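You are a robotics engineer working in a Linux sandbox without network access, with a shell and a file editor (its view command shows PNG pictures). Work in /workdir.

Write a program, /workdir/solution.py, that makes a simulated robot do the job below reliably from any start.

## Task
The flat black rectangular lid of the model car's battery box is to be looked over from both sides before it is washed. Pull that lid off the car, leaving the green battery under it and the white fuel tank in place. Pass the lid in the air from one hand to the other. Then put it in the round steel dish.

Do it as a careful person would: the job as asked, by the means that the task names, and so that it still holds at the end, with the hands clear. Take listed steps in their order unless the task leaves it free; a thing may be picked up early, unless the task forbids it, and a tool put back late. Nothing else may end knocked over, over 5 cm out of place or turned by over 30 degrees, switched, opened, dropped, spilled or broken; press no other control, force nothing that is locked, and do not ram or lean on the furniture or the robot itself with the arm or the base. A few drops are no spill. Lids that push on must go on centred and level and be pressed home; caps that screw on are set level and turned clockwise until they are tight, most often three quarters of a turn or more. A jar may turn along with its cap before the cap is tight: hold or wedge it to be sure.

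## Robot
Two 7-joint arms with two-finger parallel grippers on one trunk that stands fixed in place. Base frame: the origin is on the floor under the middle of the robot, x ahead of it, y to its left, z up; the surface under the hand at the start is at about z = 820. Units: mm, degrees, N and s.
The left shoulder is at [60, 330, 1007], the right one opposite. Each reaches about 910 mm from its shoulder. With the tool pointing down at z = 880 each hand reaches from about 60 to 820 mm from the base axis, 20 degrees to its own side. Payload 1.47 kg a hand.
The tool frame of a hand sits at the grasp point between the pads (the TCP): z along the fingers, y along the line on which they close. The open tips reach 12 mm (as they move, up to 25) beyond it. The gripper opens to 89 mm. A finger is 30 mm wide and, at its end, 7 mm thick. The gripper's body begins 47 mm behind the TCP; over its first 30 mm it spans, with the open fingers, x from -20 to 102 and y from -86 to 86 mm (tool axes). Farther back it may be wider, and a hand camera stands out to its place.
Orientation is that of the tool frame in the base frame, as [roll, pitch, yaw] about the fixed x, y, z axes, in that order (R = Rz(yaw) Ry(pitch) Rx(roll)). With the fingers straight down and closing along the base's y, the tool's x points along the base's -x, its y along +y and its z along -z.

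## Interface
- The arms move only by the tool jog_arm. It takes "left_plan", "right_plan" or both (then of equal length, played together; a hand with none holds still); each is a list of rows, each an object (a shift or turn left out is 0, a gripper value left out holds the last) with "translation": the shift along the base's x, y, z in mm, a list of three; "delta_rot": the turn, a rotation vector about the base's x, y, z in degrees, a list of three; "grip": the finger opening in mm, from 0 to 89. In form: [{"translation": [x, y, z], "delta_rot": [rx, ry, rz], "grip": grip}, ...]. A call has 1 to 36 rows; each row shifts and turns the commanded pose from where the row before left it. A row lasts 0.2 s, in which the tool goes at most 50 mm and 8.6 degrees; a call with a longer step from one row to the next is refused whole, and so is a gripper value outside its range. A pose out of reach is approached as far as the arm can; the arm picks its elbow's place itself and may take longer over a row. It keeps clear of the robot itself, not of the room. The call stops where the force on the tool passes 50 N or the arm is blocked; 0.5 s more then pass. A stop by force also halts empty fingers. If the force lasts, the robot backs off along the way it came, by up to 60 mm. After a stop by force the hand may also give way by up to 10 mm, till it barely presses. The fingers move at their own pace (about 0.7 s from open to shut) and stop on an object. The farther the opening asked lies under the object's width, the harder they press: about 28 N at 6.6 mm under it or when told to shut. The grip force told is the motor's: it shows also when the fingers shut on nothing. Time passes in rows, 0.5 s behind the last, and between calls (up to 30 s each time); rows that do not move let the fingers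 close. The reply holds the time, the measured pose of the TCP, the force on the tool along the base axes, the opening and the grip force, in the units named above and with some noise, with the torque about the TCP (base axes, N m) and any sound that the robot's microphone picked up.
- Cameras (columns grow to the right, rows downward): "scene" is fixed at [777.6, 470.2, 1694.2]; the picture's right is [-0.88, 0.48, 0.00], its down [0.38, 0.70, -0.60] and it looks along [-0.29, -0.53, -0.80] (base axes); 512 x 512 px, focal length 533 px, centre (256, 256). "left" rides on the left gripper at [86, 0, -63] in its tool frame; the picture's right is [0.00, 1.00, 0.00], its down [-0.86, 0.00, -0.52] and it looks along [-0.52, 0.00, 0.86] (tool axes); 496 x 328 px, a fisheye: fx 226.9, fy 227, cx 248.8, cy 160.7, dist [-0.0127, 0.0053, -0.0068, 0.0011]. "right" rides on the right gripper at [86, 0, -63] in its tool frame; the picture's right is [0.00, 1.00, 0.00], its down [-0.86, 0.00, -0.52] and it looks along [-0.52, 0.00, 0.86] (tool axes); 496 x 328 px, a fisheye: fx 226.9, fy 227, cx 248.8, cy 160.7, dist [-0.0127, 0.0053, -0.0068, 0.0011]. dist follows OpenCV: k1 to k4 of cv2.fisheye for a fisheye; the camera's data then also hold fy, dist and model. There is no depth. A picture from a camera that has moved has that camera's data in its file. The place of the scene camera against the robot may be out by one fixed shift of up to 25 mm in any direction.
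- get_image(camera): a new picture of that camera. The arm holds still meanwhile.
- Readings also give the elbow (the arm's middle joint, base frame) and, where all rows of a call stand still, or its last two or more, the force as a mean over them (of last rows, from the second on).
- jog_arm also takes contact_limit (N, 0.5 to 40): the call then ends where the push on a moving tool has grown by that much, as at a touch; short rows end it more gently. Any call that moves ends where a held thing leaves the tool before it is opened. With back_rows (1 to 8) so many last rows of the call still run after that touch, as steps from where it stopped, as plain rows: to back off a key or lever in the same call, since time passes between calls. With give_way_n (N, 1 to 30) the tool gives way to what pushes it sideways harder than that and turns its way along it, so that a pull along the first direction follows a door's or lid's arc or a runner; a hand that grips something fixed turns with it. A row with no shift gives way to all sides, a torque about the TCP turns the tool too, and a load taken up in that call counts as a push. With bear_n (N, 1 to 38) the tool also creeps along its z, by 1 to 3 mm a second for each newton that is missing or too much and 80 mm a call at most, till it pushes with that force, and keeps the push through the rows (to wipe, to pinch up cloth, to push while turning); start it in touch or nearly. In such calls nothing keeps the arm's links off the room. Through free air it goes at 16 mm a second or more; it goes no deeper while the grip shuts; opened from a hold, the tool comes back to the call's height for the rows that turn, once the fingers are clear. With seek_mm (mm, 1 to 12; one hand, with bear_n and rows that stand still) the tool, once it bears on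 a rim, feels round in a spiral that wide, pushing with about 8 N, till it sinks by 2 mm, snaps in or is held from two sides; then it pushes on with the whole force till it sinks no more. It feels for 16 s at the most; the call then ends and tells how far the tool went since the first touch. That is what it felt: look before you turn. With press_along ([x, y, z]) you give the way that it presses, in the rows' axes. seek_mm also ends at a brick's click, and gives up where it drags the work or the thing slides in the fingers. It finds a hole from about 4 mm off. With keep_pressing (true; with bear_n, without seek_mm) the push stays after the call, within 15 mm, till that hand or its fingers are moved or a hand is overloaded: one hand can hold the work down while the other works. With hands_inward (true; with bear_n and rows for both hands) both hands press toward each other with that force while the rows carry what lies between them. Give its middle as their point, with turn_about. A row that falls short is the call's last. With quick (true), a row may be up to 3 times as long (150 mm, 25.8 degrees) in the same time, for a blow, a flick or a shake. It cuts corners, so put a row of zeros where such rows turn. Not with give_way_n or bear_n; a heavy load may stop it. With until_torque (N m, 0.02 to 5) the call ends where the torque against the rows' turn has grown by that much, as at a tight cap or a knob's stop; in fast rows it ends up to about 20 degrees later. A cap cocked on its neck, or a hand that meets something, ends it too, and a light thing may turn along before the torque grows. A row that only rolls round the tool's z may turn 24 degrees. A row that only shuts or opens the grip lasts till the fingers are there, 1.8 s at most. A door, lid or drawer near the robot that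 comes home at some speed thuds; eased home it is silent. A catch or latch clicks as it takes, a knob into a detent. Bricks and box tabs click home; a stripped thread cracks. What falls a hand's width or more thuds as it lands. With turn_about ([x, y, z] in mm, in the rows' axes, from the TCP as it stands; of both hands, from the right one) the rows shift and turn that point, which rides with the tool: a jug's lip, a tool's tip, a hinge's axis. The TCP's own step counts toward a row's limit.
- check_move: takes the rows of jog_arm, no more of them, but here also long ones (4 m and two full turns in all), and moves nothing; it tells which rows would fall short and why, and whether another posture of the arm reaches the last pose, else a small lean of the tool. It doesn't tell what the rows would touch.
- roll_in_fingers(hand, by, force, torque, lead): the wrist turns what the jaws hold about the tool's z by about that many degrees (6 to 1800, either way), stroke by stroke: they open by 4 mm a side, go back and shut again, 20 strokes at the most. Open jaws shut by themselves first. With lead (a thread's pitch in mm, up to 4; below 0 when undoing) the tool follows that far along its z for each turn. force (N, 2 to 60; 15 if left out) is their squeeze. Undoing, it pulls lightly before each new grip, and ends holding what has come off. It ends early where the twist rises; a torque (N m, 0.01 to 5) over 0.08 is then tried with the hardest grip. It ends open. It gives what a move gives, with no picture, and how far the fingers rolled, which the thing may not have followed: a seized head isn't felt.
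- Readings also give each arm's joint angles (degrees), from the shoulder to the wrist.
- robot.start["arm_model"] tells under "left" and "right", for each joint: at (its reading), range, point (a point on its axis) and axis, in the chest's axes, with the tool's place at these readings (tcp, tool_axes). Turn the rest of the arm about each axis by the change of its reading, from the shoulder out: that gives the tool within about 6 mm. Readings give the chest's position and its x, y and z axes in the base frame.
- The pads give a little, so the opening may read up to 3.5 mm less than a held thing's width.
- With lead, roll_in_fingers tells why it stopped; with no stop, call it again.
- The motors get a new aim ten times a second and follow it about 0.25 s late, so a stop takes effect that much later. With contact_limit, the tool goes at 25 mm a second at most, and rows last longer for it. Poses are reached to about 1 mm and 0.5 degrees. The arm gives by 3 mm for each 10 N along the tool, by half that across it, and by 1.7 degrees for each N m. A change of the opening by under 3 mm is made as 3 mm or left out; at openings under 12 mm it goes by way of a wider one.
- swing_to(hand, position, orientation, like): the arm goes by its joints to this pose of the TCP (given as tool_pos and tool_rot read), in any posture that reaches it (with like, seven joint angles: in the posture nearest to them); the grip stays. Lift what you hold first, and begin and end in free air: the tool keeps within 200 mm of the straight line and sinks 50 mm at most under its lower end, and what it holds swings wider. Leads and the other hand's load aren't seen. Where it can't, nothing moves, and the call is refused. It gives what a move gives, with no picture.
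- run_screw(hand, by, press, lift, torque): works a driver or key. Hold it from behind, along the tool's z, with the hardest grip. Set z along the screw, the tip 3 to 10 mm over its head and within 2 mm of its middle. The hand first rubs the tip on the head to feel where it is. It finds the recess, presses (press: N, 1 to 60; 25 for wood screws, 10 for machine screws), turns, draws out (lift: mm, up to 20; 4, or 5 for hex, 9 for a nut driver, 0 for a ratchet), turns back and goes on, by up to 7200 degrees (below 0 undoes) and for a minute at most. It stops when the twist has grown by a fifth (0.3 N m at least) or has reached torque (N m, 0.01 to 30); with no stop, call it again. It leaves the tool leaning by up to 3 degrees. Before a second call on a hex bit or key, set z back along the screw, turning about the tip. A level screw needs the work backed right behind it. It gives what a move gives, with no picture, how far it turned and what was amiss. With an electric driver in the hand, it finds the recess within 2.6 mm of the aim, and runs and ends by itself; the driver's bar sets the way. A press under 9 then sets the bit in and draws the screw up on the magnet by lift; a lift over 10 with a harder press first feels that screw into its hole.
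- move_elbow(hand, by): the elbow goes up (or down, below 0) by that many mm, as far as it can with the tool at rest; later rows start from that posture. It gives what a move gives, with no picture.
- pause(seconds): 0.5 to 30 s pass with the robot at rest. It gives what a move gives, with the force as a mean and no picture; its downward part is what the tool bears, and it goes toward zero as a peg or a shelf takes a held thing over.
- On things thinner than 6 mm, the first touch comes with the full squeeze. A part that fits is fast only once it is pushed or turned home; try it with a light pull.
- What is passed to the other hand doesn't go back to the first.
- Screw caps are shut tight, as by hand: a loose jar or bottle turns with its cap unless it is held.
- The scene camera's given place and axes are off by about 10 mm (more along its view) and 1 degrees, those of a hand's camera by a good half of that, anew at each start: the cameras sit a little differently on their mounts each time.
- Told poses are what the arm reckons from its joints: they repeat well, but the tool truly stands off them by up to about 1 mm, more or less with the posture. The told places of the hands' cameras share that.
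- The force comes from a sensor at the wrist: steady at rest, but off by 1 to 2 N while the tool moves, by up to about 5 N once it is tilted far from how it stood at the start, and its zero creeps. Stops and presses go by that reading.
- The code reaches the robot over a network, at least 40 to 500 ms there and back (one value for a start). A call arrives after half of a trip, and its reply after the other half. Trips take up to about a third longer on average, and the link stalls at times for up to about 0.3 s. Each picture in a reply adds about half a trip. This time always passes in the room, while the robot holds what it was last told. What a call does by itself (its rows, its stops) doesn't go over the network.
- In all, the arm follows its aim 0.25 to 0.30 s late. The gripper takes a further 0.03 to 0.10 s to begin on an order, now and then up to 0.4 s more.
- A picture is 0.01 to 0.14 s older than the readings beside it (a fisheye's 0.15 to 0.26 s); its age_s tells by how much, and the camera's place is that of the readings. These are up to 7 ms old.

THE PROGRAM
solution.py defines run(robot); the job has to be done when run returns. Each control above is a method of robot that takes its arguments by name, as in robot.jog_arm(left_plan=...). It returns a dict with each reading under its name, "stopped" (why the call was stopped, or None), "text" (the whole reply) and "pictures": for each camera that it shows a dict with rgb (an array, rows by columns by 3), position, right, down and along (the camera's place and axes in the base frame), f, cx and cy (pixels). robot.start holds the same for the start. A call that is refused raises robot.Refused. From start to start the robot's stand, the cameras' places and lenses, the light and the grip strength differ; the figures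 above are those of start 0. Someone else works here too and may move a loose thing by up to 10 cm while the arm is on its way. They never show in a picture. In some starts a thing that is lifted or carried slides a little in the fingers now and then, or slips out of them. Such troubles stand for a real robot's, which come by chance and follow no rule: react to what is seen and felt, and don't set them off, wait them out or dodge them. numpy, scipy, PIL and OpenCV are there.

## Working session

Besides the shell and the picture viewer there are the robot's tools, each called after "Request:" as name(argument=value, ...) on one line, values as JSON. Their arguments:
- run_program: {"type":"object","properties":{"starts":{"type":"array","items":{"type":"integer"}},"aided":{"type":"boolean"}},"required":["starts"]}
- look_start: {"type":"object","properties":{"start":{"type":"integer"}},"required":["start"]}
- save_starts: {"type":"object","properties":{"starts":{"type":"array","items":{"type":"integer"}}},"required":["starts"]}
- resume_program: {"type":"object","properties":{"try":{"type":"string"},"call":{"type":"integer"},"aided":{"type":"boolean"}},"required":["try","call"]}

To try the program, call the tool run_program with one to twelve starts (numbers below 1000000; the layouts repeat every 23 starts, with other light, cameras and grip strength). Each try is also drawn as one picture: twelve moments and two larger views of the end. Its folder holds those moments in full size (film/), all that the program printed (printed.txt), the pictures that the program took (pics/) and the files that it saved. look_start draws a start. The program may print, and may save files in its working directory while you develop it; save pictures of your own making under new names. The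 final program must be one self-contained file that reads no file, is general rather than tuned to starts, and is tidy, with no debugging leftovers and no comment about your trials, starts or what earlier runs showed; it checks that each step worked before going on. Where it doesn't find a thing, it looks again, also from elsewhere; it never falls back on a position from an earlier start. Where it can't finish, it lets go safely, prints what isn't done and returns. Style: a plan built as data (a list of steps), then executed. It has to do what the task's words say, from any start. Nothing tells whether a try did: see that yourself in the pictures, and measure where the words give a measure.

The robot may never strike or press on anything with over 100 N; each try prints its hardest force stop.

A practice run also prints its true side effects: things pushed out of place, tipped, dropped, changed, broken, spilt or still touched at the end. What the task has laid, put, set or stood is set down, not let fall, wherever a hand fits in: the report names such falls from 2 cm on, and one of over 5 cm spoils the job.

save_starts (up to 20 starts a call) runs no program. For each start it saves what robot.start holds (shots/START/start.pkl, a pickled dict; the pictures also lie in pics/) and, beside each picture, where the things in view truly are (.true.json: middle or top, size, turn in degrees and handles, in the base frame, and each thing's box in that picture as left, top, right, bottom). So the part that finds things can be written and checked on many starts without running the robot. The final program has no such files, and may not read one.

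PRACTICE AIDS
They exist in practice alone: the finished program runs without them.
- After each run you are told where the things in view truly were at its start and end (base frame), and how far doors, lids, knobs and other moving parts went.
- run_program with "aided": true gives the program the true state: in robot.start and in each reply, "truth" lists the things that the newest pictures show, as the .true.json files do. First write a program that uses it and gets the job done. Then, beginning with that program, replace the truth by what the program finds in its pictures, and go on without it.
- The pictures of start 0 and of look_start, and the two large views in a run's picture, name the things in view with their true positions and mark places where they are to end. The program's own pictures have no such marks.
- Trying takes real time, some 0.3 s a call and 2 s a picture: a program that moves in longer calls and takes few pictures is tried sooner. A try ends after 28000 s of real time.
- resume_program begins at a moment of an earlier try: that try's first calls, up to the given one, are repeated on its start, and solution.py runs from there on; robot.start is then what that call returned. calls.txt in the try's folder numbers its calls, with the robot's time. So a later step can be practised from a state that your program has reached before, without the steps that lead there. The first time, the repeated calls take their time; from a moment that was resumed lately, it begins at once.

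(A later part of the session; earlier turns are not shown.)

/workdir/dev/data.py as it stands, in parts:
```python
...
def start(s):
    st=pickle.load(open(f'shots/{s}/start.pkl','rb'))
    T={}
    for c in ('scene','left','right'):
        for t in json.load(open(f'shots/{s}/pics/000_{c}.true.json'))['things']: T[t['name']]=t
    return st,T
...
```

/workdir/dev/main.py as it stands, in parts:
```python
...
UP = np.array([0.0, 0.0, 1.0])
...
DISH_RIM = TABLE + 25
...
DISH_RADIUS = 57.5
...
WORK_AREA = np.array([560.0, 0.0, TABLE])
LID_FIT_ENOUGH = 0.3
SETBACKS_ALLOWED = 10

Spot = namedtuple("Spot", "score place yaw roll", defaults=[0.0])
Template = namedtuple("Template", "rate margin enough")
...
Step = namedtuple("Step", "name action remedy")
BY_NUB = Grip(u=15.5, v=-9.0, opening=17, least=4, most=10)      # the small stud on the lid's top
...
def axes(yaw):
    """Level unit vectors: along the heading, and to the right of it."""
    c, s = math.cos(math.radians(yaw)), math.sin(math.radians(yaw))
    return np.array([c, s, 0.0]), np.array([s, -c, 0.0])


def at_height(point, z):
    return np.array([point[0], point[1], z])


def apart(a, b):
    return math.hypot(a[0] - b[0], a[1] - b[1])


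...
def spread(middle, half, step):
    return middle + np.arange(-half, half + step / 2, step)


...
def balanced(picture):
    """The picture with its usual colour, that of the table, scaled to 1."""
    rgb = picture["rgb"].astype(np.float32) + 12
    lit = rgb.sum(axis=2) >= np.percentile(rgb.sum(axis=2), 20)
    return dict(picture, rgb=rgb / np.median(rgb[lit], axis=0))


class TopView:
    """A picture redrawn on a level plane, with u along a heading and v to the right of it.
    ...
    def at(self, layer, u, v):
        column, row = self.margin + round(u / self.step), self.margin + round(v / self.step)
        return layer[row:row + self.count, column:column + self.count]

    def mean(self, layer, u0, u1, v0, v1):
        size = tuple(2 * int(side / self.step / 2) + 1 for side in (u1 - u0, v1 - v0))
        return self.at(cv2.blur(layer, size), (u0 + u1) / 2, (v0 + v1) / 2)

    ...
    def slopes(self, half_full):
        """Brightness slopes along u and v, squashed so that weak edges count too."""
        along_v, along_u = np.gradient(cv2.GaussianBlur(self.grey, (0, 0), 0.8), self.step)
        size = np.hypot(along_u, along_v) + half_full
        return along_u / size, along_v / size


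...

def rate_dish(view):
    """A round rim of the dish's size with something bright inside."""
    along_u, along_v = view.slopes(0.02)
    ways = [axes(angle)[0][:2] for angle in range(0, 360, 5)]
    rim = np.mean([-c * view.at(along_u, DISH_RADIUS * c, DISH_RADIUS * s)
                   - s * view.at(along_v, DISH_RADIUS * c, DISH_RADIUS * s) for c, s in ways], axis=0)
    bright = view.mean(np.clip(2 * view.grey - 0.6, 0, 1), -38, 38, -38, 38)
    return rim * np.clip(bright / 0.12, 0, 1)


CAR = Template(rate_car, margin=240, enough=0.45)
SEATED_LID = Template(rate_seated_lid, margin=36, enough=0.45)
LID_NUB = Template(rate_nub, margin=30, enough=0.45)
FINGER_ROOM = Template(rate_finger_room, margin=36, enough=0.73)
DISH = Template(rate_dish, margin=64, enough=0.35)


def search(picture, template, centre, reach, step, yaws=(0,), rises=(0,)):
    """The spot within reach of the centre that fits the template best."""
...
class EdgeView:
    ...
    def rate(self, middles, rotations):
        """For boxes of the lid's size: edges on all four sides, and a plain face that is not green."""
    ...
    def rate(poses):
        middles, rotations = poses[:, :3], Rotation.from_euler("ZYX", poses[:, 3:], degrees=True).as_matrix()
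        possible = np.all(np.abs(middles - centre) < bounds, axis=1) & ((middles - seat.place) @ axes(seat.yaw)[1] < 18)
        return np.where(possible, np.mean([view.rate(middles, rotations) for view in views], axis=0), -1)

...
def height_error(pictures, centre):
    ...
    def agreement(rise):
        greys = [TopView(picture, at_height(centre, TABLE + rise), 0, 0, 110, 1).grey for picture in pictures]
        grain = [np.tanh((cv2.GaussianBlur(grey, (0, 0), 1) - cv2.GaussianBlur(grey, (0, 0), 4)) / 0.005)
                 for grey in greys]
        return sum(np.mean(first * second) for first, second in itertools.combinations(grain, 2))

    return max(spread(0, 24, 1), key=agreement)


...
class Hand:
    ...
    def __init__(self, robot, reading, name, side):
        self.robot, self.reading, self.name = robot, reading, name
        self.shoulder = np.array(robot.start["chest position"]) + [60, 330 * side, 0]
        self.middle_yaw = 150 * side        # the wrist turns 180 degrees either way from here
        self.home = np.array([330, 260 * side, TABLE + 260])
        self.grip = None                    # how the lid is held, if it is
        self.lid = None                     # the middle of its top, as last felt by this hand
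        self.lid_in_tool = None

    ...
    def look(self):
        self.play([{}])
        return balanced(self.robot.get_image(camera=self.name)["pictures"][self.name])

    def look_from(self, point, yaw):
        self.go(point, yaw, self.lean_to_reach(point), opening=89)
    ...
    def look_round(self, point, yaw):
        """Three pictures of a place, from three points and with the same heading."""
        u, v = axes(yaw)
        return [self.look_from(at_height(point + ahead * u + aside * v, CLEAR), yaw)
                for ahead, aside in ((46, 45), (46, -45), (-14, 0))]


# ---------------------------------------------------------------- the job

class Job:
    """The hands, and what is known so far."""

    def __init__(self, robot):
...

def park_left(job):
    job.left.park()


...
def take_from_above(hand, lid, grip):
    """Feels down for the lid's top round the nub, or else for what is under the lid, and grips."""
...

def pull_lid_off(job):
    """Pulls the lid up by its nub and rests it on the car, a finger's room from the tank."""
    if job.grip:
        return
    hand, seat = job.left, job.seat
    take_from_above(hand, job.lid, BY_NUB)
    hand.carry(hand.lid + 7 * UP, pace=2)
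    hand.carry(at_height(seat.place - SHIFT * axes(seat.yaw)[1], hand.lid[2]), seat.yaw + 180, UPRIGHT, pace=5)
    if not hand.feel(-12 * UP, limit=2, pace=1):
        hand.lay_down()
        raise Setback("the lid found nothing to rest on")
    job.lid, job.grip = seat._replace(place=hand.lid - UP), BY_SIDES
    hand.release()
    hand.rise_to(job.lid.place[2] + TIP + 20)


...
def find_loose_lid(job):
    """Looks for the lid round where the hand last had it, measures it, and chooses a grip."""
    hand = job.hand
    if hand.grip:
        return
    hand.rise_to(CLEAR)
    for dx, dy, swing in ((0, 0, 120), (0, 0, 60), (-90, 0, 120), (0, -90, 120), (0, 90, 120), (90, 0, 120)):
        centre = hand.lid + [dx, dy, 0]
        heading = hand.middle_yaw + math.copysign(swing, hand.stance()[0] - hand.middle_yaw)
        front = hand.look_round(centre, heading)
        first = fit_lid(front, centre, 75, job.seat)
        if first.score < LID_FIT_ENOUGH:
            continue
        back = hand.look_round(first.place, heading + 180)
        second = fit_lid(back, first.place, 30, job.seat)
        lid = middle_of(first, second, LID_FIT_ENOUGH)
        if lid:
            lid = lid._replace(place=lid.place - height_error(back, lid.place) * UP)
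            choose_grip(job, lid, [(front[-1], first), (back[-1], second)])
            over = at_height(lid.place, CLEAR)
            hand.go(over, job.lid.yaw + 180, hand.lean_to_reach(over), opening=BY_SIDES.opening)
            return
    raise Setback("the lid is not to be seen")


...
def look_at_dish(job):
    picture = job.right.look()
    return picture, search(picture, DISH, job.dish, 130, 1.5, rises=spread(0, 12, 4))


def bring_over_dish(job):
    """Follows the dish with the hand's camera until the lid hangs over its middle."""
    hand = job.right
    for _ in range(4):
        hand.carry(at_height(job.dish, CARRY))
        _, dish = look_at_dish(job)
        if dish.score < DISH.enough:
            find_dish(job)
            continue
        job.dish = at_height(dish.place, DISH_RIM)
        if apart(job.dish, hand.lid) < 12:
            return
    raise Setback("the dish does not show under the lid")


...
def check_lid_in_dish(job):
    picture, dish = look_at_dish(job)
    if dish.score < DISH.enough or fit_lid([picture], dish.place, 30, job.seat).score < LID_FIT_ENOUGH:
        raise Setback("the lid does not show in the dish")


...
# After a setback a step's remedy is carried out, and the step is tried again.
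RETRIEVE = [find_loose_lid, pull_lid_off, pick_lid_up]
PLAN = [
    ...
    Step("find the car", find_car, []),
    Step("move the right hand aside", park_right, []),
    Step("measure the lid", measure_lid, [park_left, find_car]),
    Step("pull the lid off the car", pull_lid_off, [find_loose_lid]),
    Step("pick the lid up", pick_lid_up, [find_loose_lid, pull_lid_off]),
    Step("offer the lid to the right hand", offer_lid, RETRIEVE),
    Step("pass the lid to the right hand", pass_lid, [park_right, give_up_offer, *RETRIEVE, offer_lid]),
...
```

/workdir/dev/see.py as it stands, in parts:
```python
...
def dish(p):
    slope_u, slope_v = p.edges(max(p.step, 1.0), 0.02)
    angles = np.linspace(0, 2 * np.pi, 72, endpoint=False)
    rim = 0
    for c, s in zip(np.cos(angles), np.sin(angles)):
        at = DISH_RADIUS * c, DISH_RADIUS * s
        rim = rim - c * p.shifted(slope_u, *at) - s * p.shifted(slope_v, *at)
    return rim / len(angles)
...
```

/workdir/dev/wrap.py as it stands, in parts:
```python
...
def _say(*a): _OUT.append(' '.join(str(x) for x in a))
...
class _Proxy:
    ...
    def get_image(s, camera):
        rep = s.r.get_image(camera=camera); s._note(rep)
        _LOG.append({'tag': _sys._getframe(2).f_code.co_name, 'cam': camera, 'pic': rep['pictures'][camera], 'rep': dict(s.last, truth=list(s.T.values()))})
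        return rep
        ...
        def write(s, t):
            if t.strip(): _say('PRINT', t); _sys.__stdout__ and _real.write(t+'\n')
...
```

View /workdir/view/a.png

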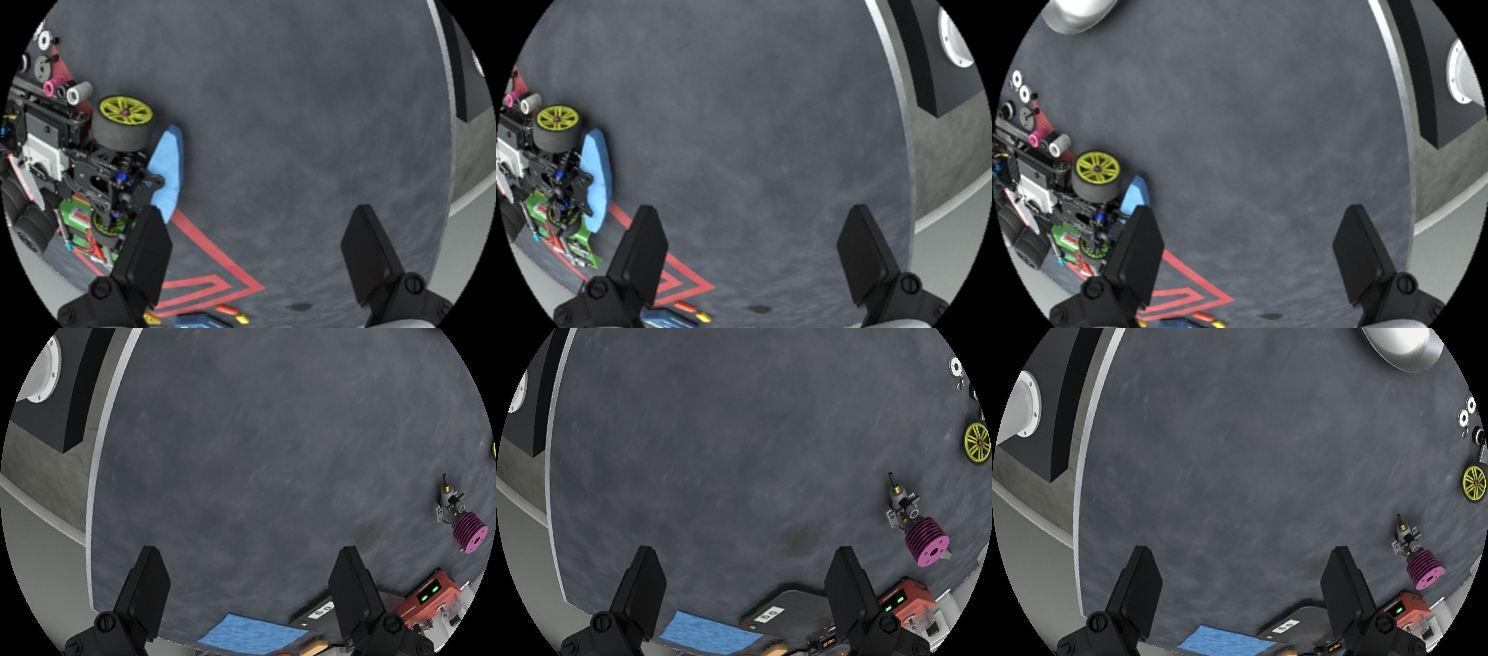

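```bash
cd /workdir && python3 - <<'E'
s=open('dev/main.py').read()
def rep(a,b):
    global s
    assert s.count(a)==1,(s.count(a),a)
    s=s.replace(a,b)
rep('''        return sum(np.mean(first * second) for first, second in itertools.combinations(grain, 2))

    return max(spread(0, 24, 1), key=agreement)
''','''        return np.mean([first * second for first, second in itertools.combinations(grain, 2)])

    score, rise = max((agreement(rise), rise) for rise in spread(0, 36, 1))
    return rise if score >= GRAIN_ENOUGH else 0.0
''')
rep("LID_FIT_ENOUGH = 0.3\n","LID_FIT_ENOUGH = 0.3\nGRAIN_ENOUGH = 0.1\n")
rep('''        self.robot, self.reading, self.name = robot, reading, name
''','''        self.robot, self.reading, self.name, self.side = robot, reading, name, side
''')
rep('''        self.grip = None                    # how the lid is held, if it is
''','''        self.camera_error = 0.0             # how far along its view the camera is from its told place
        self.grip = None                    # how the lid is held, if it is
''')
rep('''        return balanced(self.robot.get_image(camera=self.name)["pictures"][self.name])

''','''        picture = balanced(self.robot.get_image(camera=self.name)["pictures"][self.name])
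        return dict(picture, position=picture["position"] + self.camera_error * np.array(picture["along"]))

''')
rep('''                for ahead, aside in ((46, 45), (46, -45), (-14, 0))]
''','''                for ahead, aside in ((46, 45), (46, -45), (-14, 0))]

    def calibrate(self):
        """Measures the camera's mounting error on the table in front of this arm."""
        place = self.home + [130, 0, 0]
        pictures = self.look_round(place, 90 * self.side)
        self.camera_error -= height_error(pictures, place) / pictures[0]["along"][2]
''')
rep('''def park_left(job):''','''def calibrate_cameras(job):
    job.right.calibrate()
    job.left.calibrate()


def park_left(job):''')
rep('''            lid = lid._replace(place=lid.place - height_error(back, lid.place) * UP)
''','')
rep('''def pull_lid_off(job):
    """Pulls the lid up by its nub and rests it on the car, a finger's room from the tank."""
    if job.grip:
        return
    hand, seat = job.left, job.seat
    take_from_above(hand, job.lid, BY_NUB)
''','''def grip_nub(job):
    if not job.grip:
        take_from_above(job.left, job.lid, BY_NUB)


def pull_lid_off(job):
    """Pulls the lid up by its nub and rests it on the car, a finger's room from the tank."""
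    if job.grip:
        return
    hand, seat = job.left, job.seat
''')
rep("rises=spread(0, 12, 4)","rises=spread(0, 8, 4)")
rep("RETRIEVE = [find_loose_lid, pull_lid_off, pick_lid_up]","RETRIEVE = [find_loose_lid, grip_nub, pull_lid_off, pick_lid_up]")
rep('''    Step("move the right hand aside", park_right, []),
''','''    Step("calibrate the hand cameras", calibrate_cameras, []),
    Step("move the right hand aside", park_right, []),
''')
rep('''    Step("pull the lid off the car", pull_lid_off, [find_loose_lid]),
    Step("pick the lid up", pick_lid_up, [find_loose_lid, pull_lid_off]),
''','''    Step("grip the lid by its nub", grip_nub, [measure_lid]),
    Step("pull the lid off the car", pull_lid_off, [find_loose_lid, grip_nub]),
    Step("pick the lid up", pick_lid_up, [find_loose_lid, grip_nub, pull_lid_off]),
''')
open('dev/main.py','w').write(s)
w=open('dev/wrap.py').read()
w+='''_he = height_error
def height_error(*a):
    r = _he(*a); _say('  height error', r); return r
'''
open('dev/wrap.py','w').write(w)
E
cat > dev/t_dish3.py <<'E'
import sys,pickle,glob; sys.path.insert(0,'dev')
import numpy as np, cv2
from main import *
from multiprocessing import Pool
cv2.setNumThreads(1)
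def one(f):
    S=pickle.load(open(f,'rb')); o=[]
    import json,os
    for cam in ('left','right','scene'):
        p=balanced(S['pictures'][cam]); v=TopView(p,at_height(WORK_AREA,DISH_RIM),0,330,DISH.margin,2.5); sc=DISH.rate(v)
        d=np.min([np.hypot(v.places[...,0]-x,v.places[...,1]-y) for x,y in ((450,-50),(500,0),(500,-50))],axis=0)
        o+=[sc[d<30].max(),sc[d>60].max()]
    return o
with Pool(2) as p: A=np.array(p.map(one,sorted(glob.glob('shots/*/start.pkl'))))
print(len(A)); print(np.percentile(A,[0,10,50,90,100],axis=0).round(2))
E
python3 dev/t_dish3.py
```

```text
40
[[0.47 0.29 0.43 0.22 0.04 0.31]
 [0.58 0.3  0.54 0.25 0.39 0.33]
 [0.69 0.34 0.62 0.35 0.62 0.37]
 [0.76 0.38 0.69 0.39 0.76 0.42]
 [0.79 0.43 0.78 0.42 0.78 0.48]]
```

```bash
cd /workdir && cat > dev/t_dish3.py <<'E'
import sys,pickle,glob; sys.path.insert(0,'dev')
import numpy as np, cv2
from main import *
from multiprocessing import Pool
cv2.setNumThreads(1)
np.set_printoptions(precision=2,suppress=True,linewidth=200)
def rate2(view):
    along_u, along_v = view.slopes(0.02)
    ways = [axes(angle)[0][:2] for angle in range(0, 360, 5)]
    rim = np.mean([-c * view.at(along_u, DISH_RADIUS * c, DISH_RADIUS * s)
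                   - s * view.at(along_v, DISH_RADIUS * c, DISH_RADIUS * s) 
                   - 0.7*np.abs(s * view.at(along_u, DISH_RADIUS * c, DISH_RADIUS * s)-c * view.at(along_v, DISH_RADIUS * c, DISH_RADIUS * s)) for c, s in ways], axis=0)
    bright = view.mean(np.clip(2 * view.grey - 0.6, 0, 1), -38, 38, -38, 38)
    return rim * np.clip(bright / 0.12, 0, 1)
def rate3(view):
    along_u, along_v = view.slopes(0.02)
    ways = [axes(angle)[0][:2] for angle in range(0, 360, 5)]
    rim = np.mean([-c * view.at(along_u, DISH_RADIUS * c, DISH_RADIUS * s)
                   - s * view.at(along_v, DISH_RADIUS * c, DISH_RADIUS * s) for c, s in ways], axis=0)
    bright = view.mean(np.clip(2 * view.grey - 0.6, 0, 1), -38, 38, -38, 38)
    tint = view.mean(np.clip(3*np.abs(np.log(view.red/view.blue))+3*np.abs(np.log(view.red/view.green))-0.0,0,1), -38, 38, -38, 38)
    busy=cv2.blur(np.hypot(*view.slopes(0.15)),(3,3))
    out=np.median([view.at(busy,72*c,72*s) for c,s in ways[::3]],axis=0)
    return (rim-out) * np.clip(bright / 0.12, 0, 1)
def one(f):
    S=pickle.load(open(f,'rb')); o=[]; W=[]
    for rate in (DISH.rate,rate2,rate3):
      for cam in ('left','right','scene'):
        p=balanced(S['pictures'][cam]); v=TopView(p,at_height(WORK_AREA,DISH_RIM),0,330,76,2.5); sc=rate(v)
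        d=np.min([np.hypot(v.places[...,0]-x,v.places[...,1]-y) for x,y in ((450,-50),(500,0),(500,-50))],axis=0)
        o+=[sc[d<30].max(),sc[d>60].max()]
        if rate is DISH.rate: W.append(v.places[d>60][sc[d>60].argmax()][:2])
    return o,W
with Pool(2) as p: R=p.map(one,sorted(glob.glob('shots/*/start.pkl')))
A=np.array([r[0] for r in R]); print(np.percentile(A,[0,10,50,90,100],axis=0).round(2))
for r in R[:10]: print(np.array(r[1]).round(0).ravel())
E
python3 dev/t_dish3.py
```

```text
[[0.47 0.29 0.43 0.22 0.04 0.31 0.37 0.07 0.37 0.07 0.   0.08 0.43 0.12 0.39 0.14 0.   0.14]
 [0.58 0.3  0.54 0.25 0.39 0.33 0.49 0.08 0.46 0.08 0.28 0.11 0.53 0.17 0.49 0.17 0.31 0.17]
 [0.69 0.34 0.62 0.35 0.62 0.37 0.61 0.12 0.55 0.15 0.52 0.14 0.64 0.18 0.57 0.22 0.56 0.2 ]
 [0.76 0.38 0.69 0.39 0.76 0.42 0.68 0.16 0.61 0.2  0.69 0.21 0.71 0.23 0.65 0.26 0.7  0.25]
 [0.79 0.43 0.78 0.42 0.78 0.48 0.7  0.2  0.71 0.22 0.71 0.25 0.73 0.29 0.73 0.3  0.73 0.32]]
[585. 145. 682. 100. 745. 220.]
[818. 110. 765.  95. 705. 182.]
[820. 132. 760.  85. 748. 195.]
[808.  95. 870.  80. 862.  80.]
[770. 108. 778. 122. 795.  70.]
[740.  30. 780.  42. 800. 102.]
[778. 120. 832. 320. 748. 202.]
[788.  80. 738.  92. 720. 125.]
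[752.  82. 770. 102. 750. 192.]
[632. 150. 812.  72. 745.  80.]
```

```bash
cd /workdir && python3 - <<'E'
s=open('dev/main.py').read()
a=s.index('def rate_dish'); b=s.index('CAR = Template')
s=s[:a]+'''def rate_dish(view):
    """A round rim of the dish's size, not crossed by other edges, with something bright inside."""
    slopes = view.slopes(0.02)

    def rim(c, s):
        along_u, along_v = (view.at(slope, DISH_RADIUS * c, DISH_RADIUS * s) for slope in slopes)
        return -c * along_u - s * along_v - 0.7 * np.abs(s * along_u - c * along_v)

    bright = view.mean(np.clip(2 * view.grey - 0.6, 0, 1), -38, 38, -38, 38)
    return np.mean([rim(*axes(angle)[0][:2]) for angle in range(0, 360, 5)], axis=0) * np.clip(bright / 0.12, 0, 1)


'''+s[b:]
open('dev/main.py','w').write(s)
E
cat > dev/t_dish4.py <<'E'
import sys,pickle,glob; sys.path.insert(0,'dev')
import numpy as np, cv2
from main import *
from multiprocessing import Pool
cv2.setNumThreads(1)
np.set_printoptions(precision=2,suppress=True,linewidth=200)
A=pickle.load(open('dev/dish.pkl','rb'))
first={}
for n,i,c,res in A: first.setdefault(n,max(res[0],key=lambda s:s.score).place)
def one(a):
    n,i,c,res=a; e=pickle.load(open(f'runs/{n}/log.pkl','rb'))[i]; p=balanced(e['pic']); ref=first[n]
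    s=search(p,DISH,ref,130,1.5,rises=spread(0,8,4))
    v=TopView(p,ref,0,130,64,1.5); sc=DISH.rate(v); d=np.hypot(*(v.places-ref)[...,:2].transpose(2,0,1))
    return s.score,apart(s.place,ref),sc[d>15].max(),sc[d>60].max()
with Pool(2) as p: R=np.array(p.map(one,A))
print(np.percentile(R,[0,5,10,50,90,100],axis=0))
for a,r in zip(A,R):
    if r[0]<.36 or r[1]>4: print(a[0],a[1],r)
E
python3 dev/t_dish4.py
```

```text
[[0.27 0.   0.05 0.03]
 [0.33 0.   0.05 0.05]
 [0.4  0.   0.06 0.05]
 [0.5  0.   0.08 0.07]
 [0.6  1.5  0.15 0.08]
 [0.81 3.35 0.23 0.09]]
012_start29 8 [0.33 0.   0.09 0.07]
013_start19 6 [0.29 0.   0.08 0.07]
013_start20 6 [0.34 0.   0.1  0.07]
014_start28 20 [0.3  0.   0.19 0.06]
018_start35 6 [0.31 0.   0.12 0.08]
018_start47 6 [0.27 0.   0.12 0.09]
```

```bash
cd /workdir && python3 - <<'E'
s=open('dev/main.py').read()
def rep(a,b):
    global s
    assert s.count(a)==1,(s.count(a),a)
    s=s.replace(a,b)
rep("DISH = Template(rate_dish, margin=64, enough=0.35)\n","DISH = Template(rate_dish, margin=64, enough=0.32)\nDISH_CLOSE_BY = DISH._replace(enough=0.18)\n")
rep("search(picture, DISH, job.dish, 130","search(picture, DISH_CLOSE_BY, job.dish, 130")
rep("        if dish.score < DISH.enough:\n","        if dish.score < DISH_CLOSE_BY.enough:\n")
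rep("    if dish.score < DISH.enough or","    if dish.score < DISH_CLOSE_BY.enough or")
open('dev/main.py','w').write(s)
E
cat dev/main.py dev/wrap.py dev/drop.py > solution.py; echo "HOOK = _mk([('offer_lid/carry/go', 1, (0.05, 0.7)), ('offer_lid/carry/go', 2, (0.3, 0.9)), ('bring_over_dish/carry/go', 1, (0.0, 0.9))])" >> solution.py; python3 -c "import ast;ast.parse(open('/workdir/solution.py').read())"
```

```text
(no output)
```

Request:
run_program(starts=[48,49,50,51,52,53,54,55], aided=true)

```text
start 48: the program ran to its end; ended at 177 s after 93 calls; force stops 0; side effects: none; picture: runs/020_start48/film.png
truly, at the start (base frame, mm): model car middle [741.0, 78.0, 880.0], turned -57.0 degrees; battery box lid middle [717.0, 60.0, 860.0], turned -57.0 degrees; steel parts dish middle [500.0, -50.0, 832.0], turned -90.0 degrees
truly, at the end (base frame, mm): model car middle [742.0, 77.0, 880.0], turned -57.0 degrees; battery box lid middle [488.0, -48.0, 831.0], turned -87.0 degrees; steel parts dish middle [497.0, -48.0, 832.0], turned -87.0 degrees; front foam wheel middle [617.0, 123.0, 850.0], turned -57.0 degrees; front left steering knuckle middle [625.0, 128.0, 850.0], turned to -0.1 degrees (shut -18.0, open 18.0); front left suspension arm middle [652.0, 139.0, 841.0], turned to -0.0 degrees (shut 0.0, open 4.0); front left tie rod middle [670.0, 118.0, 849.0], turned to 0.1 degrees (shut -20.0, open 20.0); nitro engine middle [702.0, -237.0, 865.0], turned -110.0 degrees
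truly, parts that move: bench scale tare button slides from 0 (shut) to 2 (open) mm: -0 at the start, -0 to -0 on the way, -0 at the end; rear left suspension arm turns from 0 (shut) to 4 (open) degrees: -0 at the start, -0 to -0 on the way, -0 at the end; rear belt pulley turns from 0 (shut) to 360 (open) degrees: 1.9 at the start, 1.9 to 1.9 on the way, 1.9 at the end; front left steering knuckle turns from -18 (shut) to 18 (open) degrees: -0 at the start, -0.1 to -0 on the way, -0.1 at the end; front left suspension arm turns from 0 (shut) to 4 (open) degrees: -0 at the start, -0 to -0 on the way, -0 at the end; front left tie rod turns from -20 (shut) to 20 (open) degrees: 0 at the start, 0 to 0.1 on the way, 0.1 at the end; front right suspension arm turns from 0 (shut) to 4 (open) degrees: -0 at the start, -0 to -0 on the way, -0 at the end; front right tie rod turns from -20 (shut) to 20 (open) degrees: 0 at the start, 0 to 0 on the way, 0 at the end
Trying to bring the lid over the dish: the lid left the right hand
Done: the lid lies in the dish.

start 49: the program ran to its end; ended at 248 s after 143 calls; force stops 0; side effects: none; picture: runs/020_start49/film.png
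truly, at the start (base frame, mm): model car middle [691.0, 78.0, 880.0], turned -57.0 degrees; battery box lid middle [667.0, 60.0, 860.0], turned -57.0 degrees; steel parts dish middle [450.0, -50.0, 832.0], turned -90.0 degrees; front foam wheel middle [566.0, 123.0, 850.0], turned -57.0 degrees; front left steering knuckle middle [574.0, 128.0, 850.0], turned to -0.0 degrees (shut -18.0, open 18.0); front left suspension arm middle [602.0, 139.0, 841.0], turned to -0.0 degrees (shut 0.0, open 4.0); front left tie rod middle [620.0, 118.0, 849.0], turned to 0.0 degrees (shut -20.0, open 20.0); front belt pulley middle [621.0, 87.0, 842.0], turned to 1.4 degrees (shut 0.0, open 360.0); exhaust coupler middle [605.0, 65.0, 833.0], turned -90.0 degrees; front right suspension arm middle [675.0, 186.0, 841.0], turned to -0.0 degrees (shut 0.0, open 4.0); clutch shoe middle [617.0, -54.0, 822.0], turned -51.0 degrees; pinion gear middle [604.0, -11.0, 824.0], turned -90.0 degrees; front right tie rod middle [688.0, 163.0, 849.0], turned to 0.0 degrees (shut -20.0, open 20.0); front foam wheel middle [701.0, 211.0, 850.0], turned -57.0 degrees; exhaust coupler middle [617.0, 50.0, 833.0], turned -90.0 degrees; clutch shoe middle [619.0, -28.0, 822.0], turned -54.0 degrees
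truly, at the end (base frame, mm): model car middle [692.0, 77.0, 880.0], turned -57.0 degrees; battery box lid middle [445.0, -49.0, 830.0], turned -72.0 degrees; steel parts dish middle [447.0, -51.0, 832.0], turned -91.0 degrees; front foam wheel middle [566.0, 123.0, 850.0], turned -57.0 degrees; front left steering knuckle middle [574.0, 128.0, 850.0], turned to -0.1 degrees (shut -18.0, open 18.0); front left suspension arm middle [602.0, 139.0, 841.0], turned to -0.0 degrees (shut 0.0, open 4.0); front left tie rod middle [620.0, 118.0, 849.0], turned to 0.1 degrees (shut -20.0, open 20.0); nitro engine middle [652.0, -237.0, 865.0], turned -110.0 degrees; front belt pulley middle [621.0, 87.0, 842.0], turned to 1.8 degrees (shut 0.0, open 360.0); exhaust coupler middle [605.0, 65.0, 833.0], turned -90.0 degrees; front right suspension arm middle [675.0, 186.0, 841.0], turned to -0.0 degrees (shut 0.0, open 4.0); exhaust coupler middle [617.0, 50.0, 833.0], turned -90.0 degrees; front right steering knuckle middle [693.0, 205.0, 850.0], turned to -0.1 degrees (shut -18.0, open 18.0); clutch shoe middle [617.0, -54.0, 822.0], turned -51.0 degrees; front right tie rod middle [688.0, 163.0, 849.0], turned to 0.1 degrees (shut -20.0, open 20.0); front foam wheel middle [701.0, 210.0, 850.0], turned -57.0 degrees
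truly, parts that move: front left steering knuckle turns from -18 (shut) to 18 (open) degrees: -0 at the start, -0.1 to -0 on the way, -0.1 at the end; front left suspension arm turns from 0 (shut) to 4 (open) degrees: -0 at the start, -0 to -0 on the way, -0 at the end; front left tie rod turns from -20 (shut) to 20 (open) degrees: 0 at the start, 0 to 0.1 on the way, 0.1 at the end; front belt pulley turns from 0 (shut) to 360 (open) degrees: 1.4 at the start, 1.4 to 2.5 on the way, 1.8 at the end; front right suspension arm turns from 0 (shut) to 4 (open) degrees: -0 at the start, -0 to -0 on the way, -0 at the end; front right tie rod turns from -20 (shut) to 20 (open) degrees: 0 at the start, 0 to 0.1 on the way, 0.1 at the end; bench scale tare button slides from 0 (shut) to 2 (open) mm: -0 at the start, -0 to -0 on the way, -0 at the end; rear left suspension arm turns from 0 (shut) to 4 (open) degrees: -0 at the start, -0 to -0 on the way, -0 at the end
Trying to bring the lid over the dish: the lid left the right hand
Trying to bring the lid over the dish: the right fingers shut to 0.0 mm, which is not the lid
Trying to bring the lid over the dish: the right fingers shut to 0.0 mm, which is not the lid
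Done: the lid lies in the dish.

start 50: the program ran to its end; ended at 142 s after 93 calls; force stops 0; side effects: none; picture: runs/020_start50/film.png
truly, at the start (base frame, mm): model car middle [741.0, 128.0, 880.0], turned -57.0 degrees; battery box lid middle [717.0, 110.0, 860.0], turned -57.0 degrees; steel parts dish middle [500.0, 0.0, 832.0], turned -90.0 degrees; front foam wheel middle [616.0, 173.0, 850.0], turned -57.0 degrees; front left steering knuckle middle [624.0, 178.0, 850.0], turned to -0.0 degrees (shut -18.0, open 18.0); clutch shoe middle [667.0, -4.0, 822.0], turned -51.0 degrees; front left suspension arm middle [652.0, 189.0, 841.0], turned to -0.0 degrees (shut 0.0, open 4.0); clutch shoe middle [669.0, 22.0, 822.0], turned -54.0 degrees; nitro engine middle [702.0, -187.0, 865.0], turned -110.0 degrees
truly, at the end (base frame, mm): model car middle [742.0, 127.0, 880.0], turned -57.0 degrees; battery box lid middle [502.0, 5.0, 831.0], turned -90.0 degrees; steel parts dish middle [500.0, 0.0, 832.0], turned -90.0 degrees; front foam wheel middle [617.0, 172.0, 850.0], turned -57.0 degrees; front left steering knuckle middle [625.0, 177.0, 850.0], turned to -0.1 degrees (shut -18.0, open 18.0); front left suspension arm middle [652.0, 188.0, 841.0], turned to -0.0 degrees (shut 0.0, open 4.0); front left tie rod middle [670.0, 168.0, 849.0], turned to 0.1 degrees (shut -20.0, open 20.0); exhaust coupler middle [655.0, 115.0, 833.0], turned -90.0 degrees; front belt pulley middle [671.0, 136.0, 842.0], turned to 2.5 degrees (shut 0.0, open 360.0); exhaust coupler middle [667.0, 100.0, 833.0], turned -90.0 degrees
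truly, parts that move: front left steering knuckle turns from -18 (shut) to 18 (open) degrees: -0 at the start, -0.1 to -0 on the way, -0.1 at the end; front left suspension arm turns from 0 (shut) to 4 (open) degrees: -0 at the start, -0 to -0 on the way, -0 at the end; bench scale tare button slides from 0 (shut) to 2 (open) mm: -0 at the start, -0 to -0 on the way, -0 at the end; rear left suspension arm turns from 0 (shut) to 4 (open) degrees: -0 at the start, -0 to -0 on the way, -0 at the end; rear belt pulley turns from 0 (shut) to 360 (open) degrees: 1.9 at the start, 1.9 to 3.1 on the way, 3.1 at the end; front left tie rod turns from -20 (shut) to 20 (open) degrees: 0 at the start, 0 to 0.1 on the way, 0.1 at the end; front right suspension arm turns from 0 (shut) to 4 (open) degrees: -0 at the start, -0 to -0 on the way, -0 at the end; front belt pulley turns from 0 (shut) to 360 (open) degrees: 1.4 at the start, 1.4 to 3.9 on the way, 2.5 at the end
Trying to offer the lid to the right hand: the lid left the left hand
Done: the lid lies in the dish.

start 51: the program ran to its end; ended at 178 s after 93 calls; force stops 0; side effects: none; picture: runs/020_start51/film.png
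truly, at the start (base frame, mm): model car middle [741.0, 78.0, 880.0], turned -57.0 degrees; battery box lid middle [717.0, 60.0, 860.0], turned -57.0 degrees; steel parts dish middle [500.0, -50.0, 832.0], turned -90.0 degrees
truly, at the end (base frame, mm): model car middle [742.0, 77.0, 880.0], turned -57.0 degrees; battery box lid middle [501.0, -53.0, 831.0], turned -91.0 degrees; steel parts dish middle [500.0, -50.0, 832.0], turned -90.0 degrees; front foam wheel middle [617.0, 122.0, 850.0], turned -57.0 degrees; front left steering knuckle middle [625.0, 127.0, 850.0], turned to -0.0 degrees (shut -18.0, open 18.0); front left suspension arm middle [653.0, 138.0, 841.0], turned to -0.0 degrees (shut 0.0, open 4.0); front left tie rod middle [670.0, 117.0, 849.0], turned to 0.0 degrees (shut -20.0, open 20.0); nitro engine middle [702.0, -237.0, 865.0], turned -110.0 degrees
truly, parts that move: bench scale tare button slides from 0 (shut) to 2 (open) mm: -0 at the start, -0 to -0 on the way, -0 at the end; rear left suspension arm turns from 0 (shut) to 4 (open) degrees: -0 at the start, -0 to -0 on the way, -0 at the end; rear belt pulley turns from 0 (shut) to 360 (open) degrees: 1.9 at the start, 1.9 to 6.2 on the way, 6.2 at the end; front left steering knuckle turns from -18 (shut) to 18 (open) degrees: -0 at the start, -0 to -0 on the way, -0 at the end; front left suspension arm turns from 0 (shut) to 4 (open) degrees: -0 at the start, -0 to -0 on the way, -0 at the end; front left tie rod turns from -20 (shut) to 20 (open) degrees: 0 at the start, 0 to 0 on the way, 0 at the end; front right suspension arm turns from 0 (shut) to 4 (open) degrees: -0 at the start, -0 to -0 on the way, -0 at the end; front right tie rod turns from -20 (shut) to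 20 (open) degrees: 0 at the start, 0 to 0 on the way, 0 at the end
Trying to offer the lid to the right hand: the lid left the left hand
Done: the lid lies in the dish.

start 52: the program ran to its end; ended at 163 s after 95 calls; force stops 0; side effects: none; picture: runs/020_start52/film.png
truly, at the start (base frame, mm): model car middle [691.0, 78.0, 880.0], turned -57.0 degrees; battery box lid middle [667.0, 60.0, 860.0], turned -57.0 degrees; steel parts dish middle [450.0, -50.0, 832.0], turned -90.0 degrees; front foam wheel middle [566.0, 123.0, 850.0], turned -57.0 degrees; front left steering knuckle middle [574.0, 128.0, 850.0], turned to -0.0 degrees (shut -18.0, open 18.0); front left suspension arm middle [602.0, 139.0, 841.0], turned to -0.0 degrees (shut 0.0, open 4.0); front left tie rod middle [620.0, 118.0, 849.0], turned to 0.0 degrees (shut -20.0, open 20.0)
truly, at the end (base frame, mm): model car middle [692.0, 77.0, 880.0], turned -57.0 degrees; battery box lid middle [449.0, -52.0, 831.0], turned -90.0 degrees; steel parts dish middle [450.0, -50.0, 832.0], turned -90.0 degrees; front foam wheel middle [567.0, 123.0, 850.0], turned -57.0 degrees; front left steering knuckle middle [575.0, 128.0, 850.0], turned to -0.1 degrees (shut -18.0, open 18.0); front left suspension arm middle [602.0, 139.0, 841.0], turned to -0.0 degrees (shut 0.0, open 4.0); front left tie rod middle [620.0, 118.0, 849.0], turned to 0.1 degrees (shut -20.0, open 20.0); nitro engine middle [652.0, -237.0, 865.0], turned -110.0 degrees; front belt pulley middle [621.0, 87.0, 842.0], turned to 1.9 degrees (shut 0.0, open 360.0); exhaust coupler middle [605.0, 65.0, 833.0], turned -90.0 degrees; front right suspension arm middle [675.0, 186.0, 841.0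], turned to -0.0 degrees (shut 0.0, open 4.0); exhaust coupler middle [617.0, 50.0, 833.0], turned -90.0 degrees; clutch shoe middle [617.0, -54.0, 822.0], turned -51.0 degrees; front right tie rod middle [689.0, 163.0, 849.0], turned to 0.1 degrees (shut -20.0, open 20.0); front foam wheel middle [701.0, 210.0, 850.0], turned -57.0 degrees; wheel nut middle [709.0, 216.0, 850.0], turned -57.0 degrees
truly, parts that move: front left steering knuckle turns from -18 (shut) to 18 (open) degrees: -0 at the start, -0.1 to -0 on the way, -0.1 at the end; front left suspension arm turns from 0 (shut) to 4 (open) degrees: -0 at the start, -0 to -0 on the way, -0 at the end; front left tie rod turns from -20 (shut) to 20 (open) degrees: 0 at the start, 0 to 0.1 on the way, 0.1 at the end; rear left suspension arm turns from 0 (shut) to 4 (open) degrees: -0 at the start, -0 to -0 on the way, -0 at the end; rear belt pulley turns from 0 (shut) to 360 (open) degrees: 1.9 at the start, 1.9 to 1.9 on the way, 1.9 at the end; bench scale tare button slides from 0 (shut) to 2 (open) mm: -0 at the start, -0 to -0 on the way, -0 at the end; rear left axle turns from 0 (shut) to 360 (open) degrees: -1 at the start, -1 to -1 on the way, -1 at the end; front right suspension arm turns from 0 (shut) to 4 (open) degrees: -0 at the start, -0 to -0 on the way, -0 at the end
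Trying to offer the lid to the right hand: the lid left the left hand
Done: the lid lies in the dish.

start 53: the program ran to its end; ended at 225 s after 128 calls; force stops 0; side effects: none; picture: runs/020_start53/film.png
truly, at the start (base frame, mm): model car middle [741.0, 128.0, 880.0], turned -57.0 degrees; battery box lid middle [717.0, 111.0, 860.0], turned -57.0 degrees; steel parts dish middle [500.0, 0.0, 832.0], turned -90.0 degrees; front foam wheel middle [616.0, 173.0, 850.0], turned -57.0 degrees; front left steering knuckle middle [624.0, 178.0, 850.0], turned to -0.0 degrees (shut -18.0, open 18.0); front left suspension arm middle [652.0, 189.0, 841.0], turned to -0.0 degrees (shut 0.0, open 4.0); front left tie rod middle [670.0, 168.0, 849.0], turned to 0.0 degrees (shut -20.0, open 20.0); front belt pulley middle [671.0, 137.0, 842.0], turned to 1.4 degrees (shut 0.0, open 360.0); exhaust coupler middle [655.0, 115.0, 833.0], turned -90.0 degrees; exhaust coupler middle [667.0, 100.0, 833.0], turned -90.0 degrees; front right suspension arm middle [725.0, 236.0, 841.0], turned to -0.0 degrees (shut 0.0, open 4.0)
truly, at the end (base frame, mm): model car middle [742.0, 127.0, 880.0], turned -57.0 degrees; battery box lid middle [493.0, 10.0, 828.0], turned -76.0 degrees; steel parts dish middle [497.0, 2.0, 832.0], turned -87.0 degrees; front foam wheel middle [617.0, 172.0, 850.0], turned -57.0 degrees; front left steering knuckle middle [625.0, 177.0, 850.0], turned to -0.1 degrees (shut -18.0, open 18.0); front left suspension arm middle [653.0, 188.0, 841.0], turned to -0.0 degrees (shut 0.0, open 4.0); front left tie rod middle [670.0, 168.0, 849.0], turned to 0.1 degrees (shut -20.0, open 20.0); exhaust coupler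 middle [657.0, 116.0, 833.0], turned -86.0 degrees; front belt pulley middle [672.0, 136.0, 842.0], turned to 3.2 degrees (shut 0.0, open 360.0); exhaust coupler middle [667.0, 100.0, 833.0], turned -90.0 degrees
truly, parts that move: front left steering knuckle turns from -18 (shut) to 18 (open) degrees: -0 at the start, -0.1 to -0 on the way, -0.1 at the end; front left suspension arm turns from 0 (shut) to 4 (open) degrees: -0 at the start, -0 to -0 on the way, -0 at the end; front left tie rod turns from -20 (shut) to 20 (open) degrees: 0 at the start, 0 to 0.1 on the way, 0.1 at the end; front belt pulley turns from 0 (shut) to 360 (open) degrees: 1.4 at the start, 1.4 to 3.5 on the way, 3.2 at the end; front right suspension arm turns from 0 (shut) to 4 (open) degrees: -0 at the start, -0 to -0 on the way, -0 at the end; bench scale tare button slides from 0 (shut) to 2 (open) mm: -0 at the start, -0 to -0 on the way, -0 at the end; rear left suspension arm turns from 0 (shut) to 4 (open) degrees: -0 at the start, -0 to -0 on the way, -0 at the end; front right tie rod turns from -20 (shut) to 20 (open) degrees: 0 at the start, 0 to 0 on the way, 0 at the end
Trying to offer the lid to the right hand: the lid left the left hand
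Trying to check that the lid is in the dish: the lid does not show in the dish
Done: the lid lies in the dish.

start 54: the program ran to its end; ended at 133 s after 92 calls; force stops 0; side effects: none; picture: runs/020_start54/film.png
truly, at the start (base frame, mm): model car middle [741.0, 78.0, 880.0], turned -57.0 degrees; battery box lid middle [717.0, 60.0, 860.0], turned -57.0 degrees; steel parts dish middle [500.0, -50.0, 832.0], turned -90.0 degrees; front foam wheel middle [616.0, 123.0, 850.0], turned -57.0 degrees; front left suspension arm middle [652.0, 139.0, 841.0], turned to -0.0 degrees (shut 0.0, open 4.0); front left tie rod middle [670.0, 118.0, 849.0], turned to 0.0 degrees (shut -20.0, open 20.0); exhaust coupler middle [655.0, 65.0, 833.0], turned -90.0 degrees; front belt pulley middle [671.0, 87.0, 842.0], turned to 1.4 degrees (shut 0.0, open 360.0); exhaust coupler middle [667.0, 50.0, 833.0], turned -90.0 degrees
truly, at the end (base frame, mm): model car middle [742.0, 77.0, 880.0], turned -57.0 degrees; battery box lid middle [499.0, -45.0, 831.0], turned -90.0 degrees; steel parts dish middle [500.0, -50.0, 832.0], turned -90.0 degrees; front foam wheel middle [617.0, 122.0, 850.0], turned -57.0 degrees; front left steering knuckle middle [625.0, 128.0, 850.0], turned to -0.1 degrees (shut -18.0, open 18.0); front left suspension arm middle [652.0, 139.0, 841.0], turned to -0.0 degrees (shut 0.0, open 4.0); front left tie rod middle [670.0, 118.0, 849.0], turned to 0.1 degrees (shut -20.0, open 20.0); nitro engine middle [702.0, -237.0, 865.0], turned -110.0 degrees
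truly, parts that move: front left suspension arm turns from 0 (shut) to 4 (open) degrees: -0 at the start, -0 to -0 on the way, -0 at the end; front left tie rod turns from -20 (shut) to 20 (open) degrees: 0 at the start, 0 to 0.1 on the way, 0.1 at the end; front belt pulley turns from 0 (shut) to 360 (open) degrees: 1.4 at the start, 1.4 to 2.3 on the way, 2.1 at the end; bench scale tare button slides from 0 (shut) to 2 (open) mm: -0 at the start, -0 to -0 on the way, -0 at the end; rear left suspension arm turns from 0 (shut) to 4 (open) degrees: -0 at the start, -0 to -0 on the way, -0 at the end; front right suspension arm turns from 0 (shut) to 4 (open) degrees: -0 at the start, -0 to -0 on the way, -0 at the end; front right steering knuckle turns from -18 (shut) to 18 (open) degrees: -0 at the start, -0.1 to -0 on the way, -0.1 at the end; front right tie rod turns from -20 (shut) to 20 (open) degrees: 0 at the start, 0 to 0.1 on the way, 0.1 at the end
Trying to offer the lid to the right hand: the lid left the left hand
Done: the lid lies in the dish.

start 55: the program ran to its end; ended at 177 s after 116 calls; force stops 0; side effects: none; picture: runs/020_start55/film.png
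truly, at the start (base frame, mm): model car middle [691.0, 78.0, 880.0], turned -57.0 degrees; battery box lid middle [667.0, 61.0, 860.0], turned -57.0 degrees; steel parts dish middle [450.0, -50.0, 832.0], turned -90.0 degrees; front foam wheel middle [566.0, 123.0, 850.0], turned -57.0 degrees; front left steering knuckle middle [574.0, 128.0, 850.0], turned to -0.0 degrees (shut -18.0, open 18.0); front left suspension arm middle [602.0, 139.0, 841.0], turned to -0.0 degrees (shut 0.0, open 4.0); clutch shoe middle [617.0, -54.0, 822.0], turned -51.0 degrees; front left tie rod middle [620.0, 118.0, 849.0], turned to 0.0 degrees (shut -20.0, open 20.0); clutch shoe middle [619.0, -27.0, 822.0], turned -54.0 degrees; clutch nut middle [619.0, 5.0, 830.0], turned -80.0 degrees; front belt pulley middle [621.0, 87.0, 842.0], turned to 1.4 degrees (shut 0.0, open 360.0); nitro engine middle [652.0, -237.0, 865.0], turned -110.0 degrees; exhaust coupler middle [605.0, 65.0, 833.0], turned -90.0 degrees; exhaust coupler middle [617.0, 50.0, 833.0], turned -90.0 degrees; exhaust coupler middle [631.0, 33.0, 833.0], turned -90.0 degrees; flywheel middle [645.0, -3.0, 826.0], turned -54.0 degrees
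truly, at the end (base frame, mm): model car middle [692.0, 78.0, 880.0], turned -57.0 degrees; battery box lid middle [446.0, -51.0, 831.0], turned -90.0 degrees; steel parts dish middle [450.0, -50.0, 832.0], turned -90.0 degrees; front foam wheel middle [566.0, 123.0, 850.0], turned -57.0 degrees; front left steering knuckle middle [574.0, 128.0, 850.0], turned to -0.1 degrees (shut -18.0, open 18.0); front left suspension arm middle [602.0, 139.0, 841.0], turned to -0.0 degrees (shut 0.0, open 4.0); front left tie rod middle [620.0, 118.0, 849.0], turned to 0.1 degrees (shut -20.0, open 20.0); nitro engine middle [652.0, -237.0, 865.0], turned -110.0 degrees; front belt pulley middle [621.0, 87.0, 842.0], turned to 1.9 degrees (shut 0.0, open 360.0); exhaust coupler middle [605.0, 65.0, 833.0], turned -90.0 degrees; front right suspension arm middle [675.0, 186.0, 841.0], turned to -0.0 degrees (shut 0.0, open 4.0); exhaust coupler middle [617.0, 50.0, 833.0], turned -90.0 degrees; front right tie rod middle [688.0, 163.0, 849.0], turned to 0.1 degrees (shut -20.0, open 20.0); clutch shoe middle [617.0, -54.0, 822.0], turned -51.0 degrees; front foam wheel middle [701.0, 211.0, 850.0], turned -57.0 degrees
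truly, parts that move: front left steering knuckle turns from -18 (shut) to 18 (open) degrees: -0 at the start, -0.1 to -0 on the way, -0.1 at the end; front left suspension arm turns from 0 (shut) to 4 (open) degrees: -0 at the start, -0 to -0 on the way, -0 at the end; front left tie rod turns from -20 (shut) to 20 (open) degrees: 0 at the start, 0 to 0.1 on the way, 0.1 at the end; front belt pulley turns from 0 (shut) to 360 (open) degrees: 1.4 at the start, 1.4 to 2.1 on the way, 1.9 at the end; bench scale tare button slides from 0 (shut) to 2 (open) mm: -0 at the start, -0 to -0 on the way, -0 at the end; rear left suspension arm turns from 0 (shut) to 4 (open) degrees: -0 at the start, -0 to -0 on the way, -0 at the end; rear belt pulley turns from 0 (shut) to 360 (open) degrees: 1.9 at the start, 1.9 to 2.8 on the way, 2.8 at the end; rear left axle turns from 0 (shut) to 360 (open) degrees: -1 at the start, -1.5 to -1 on the way, -1.5 at the end
Trying to pull the lid off the car: the lid left the left hand
Trying to offer the lid to the right hand: the lid left the left hand
Done: the lid lies in the dish.
```

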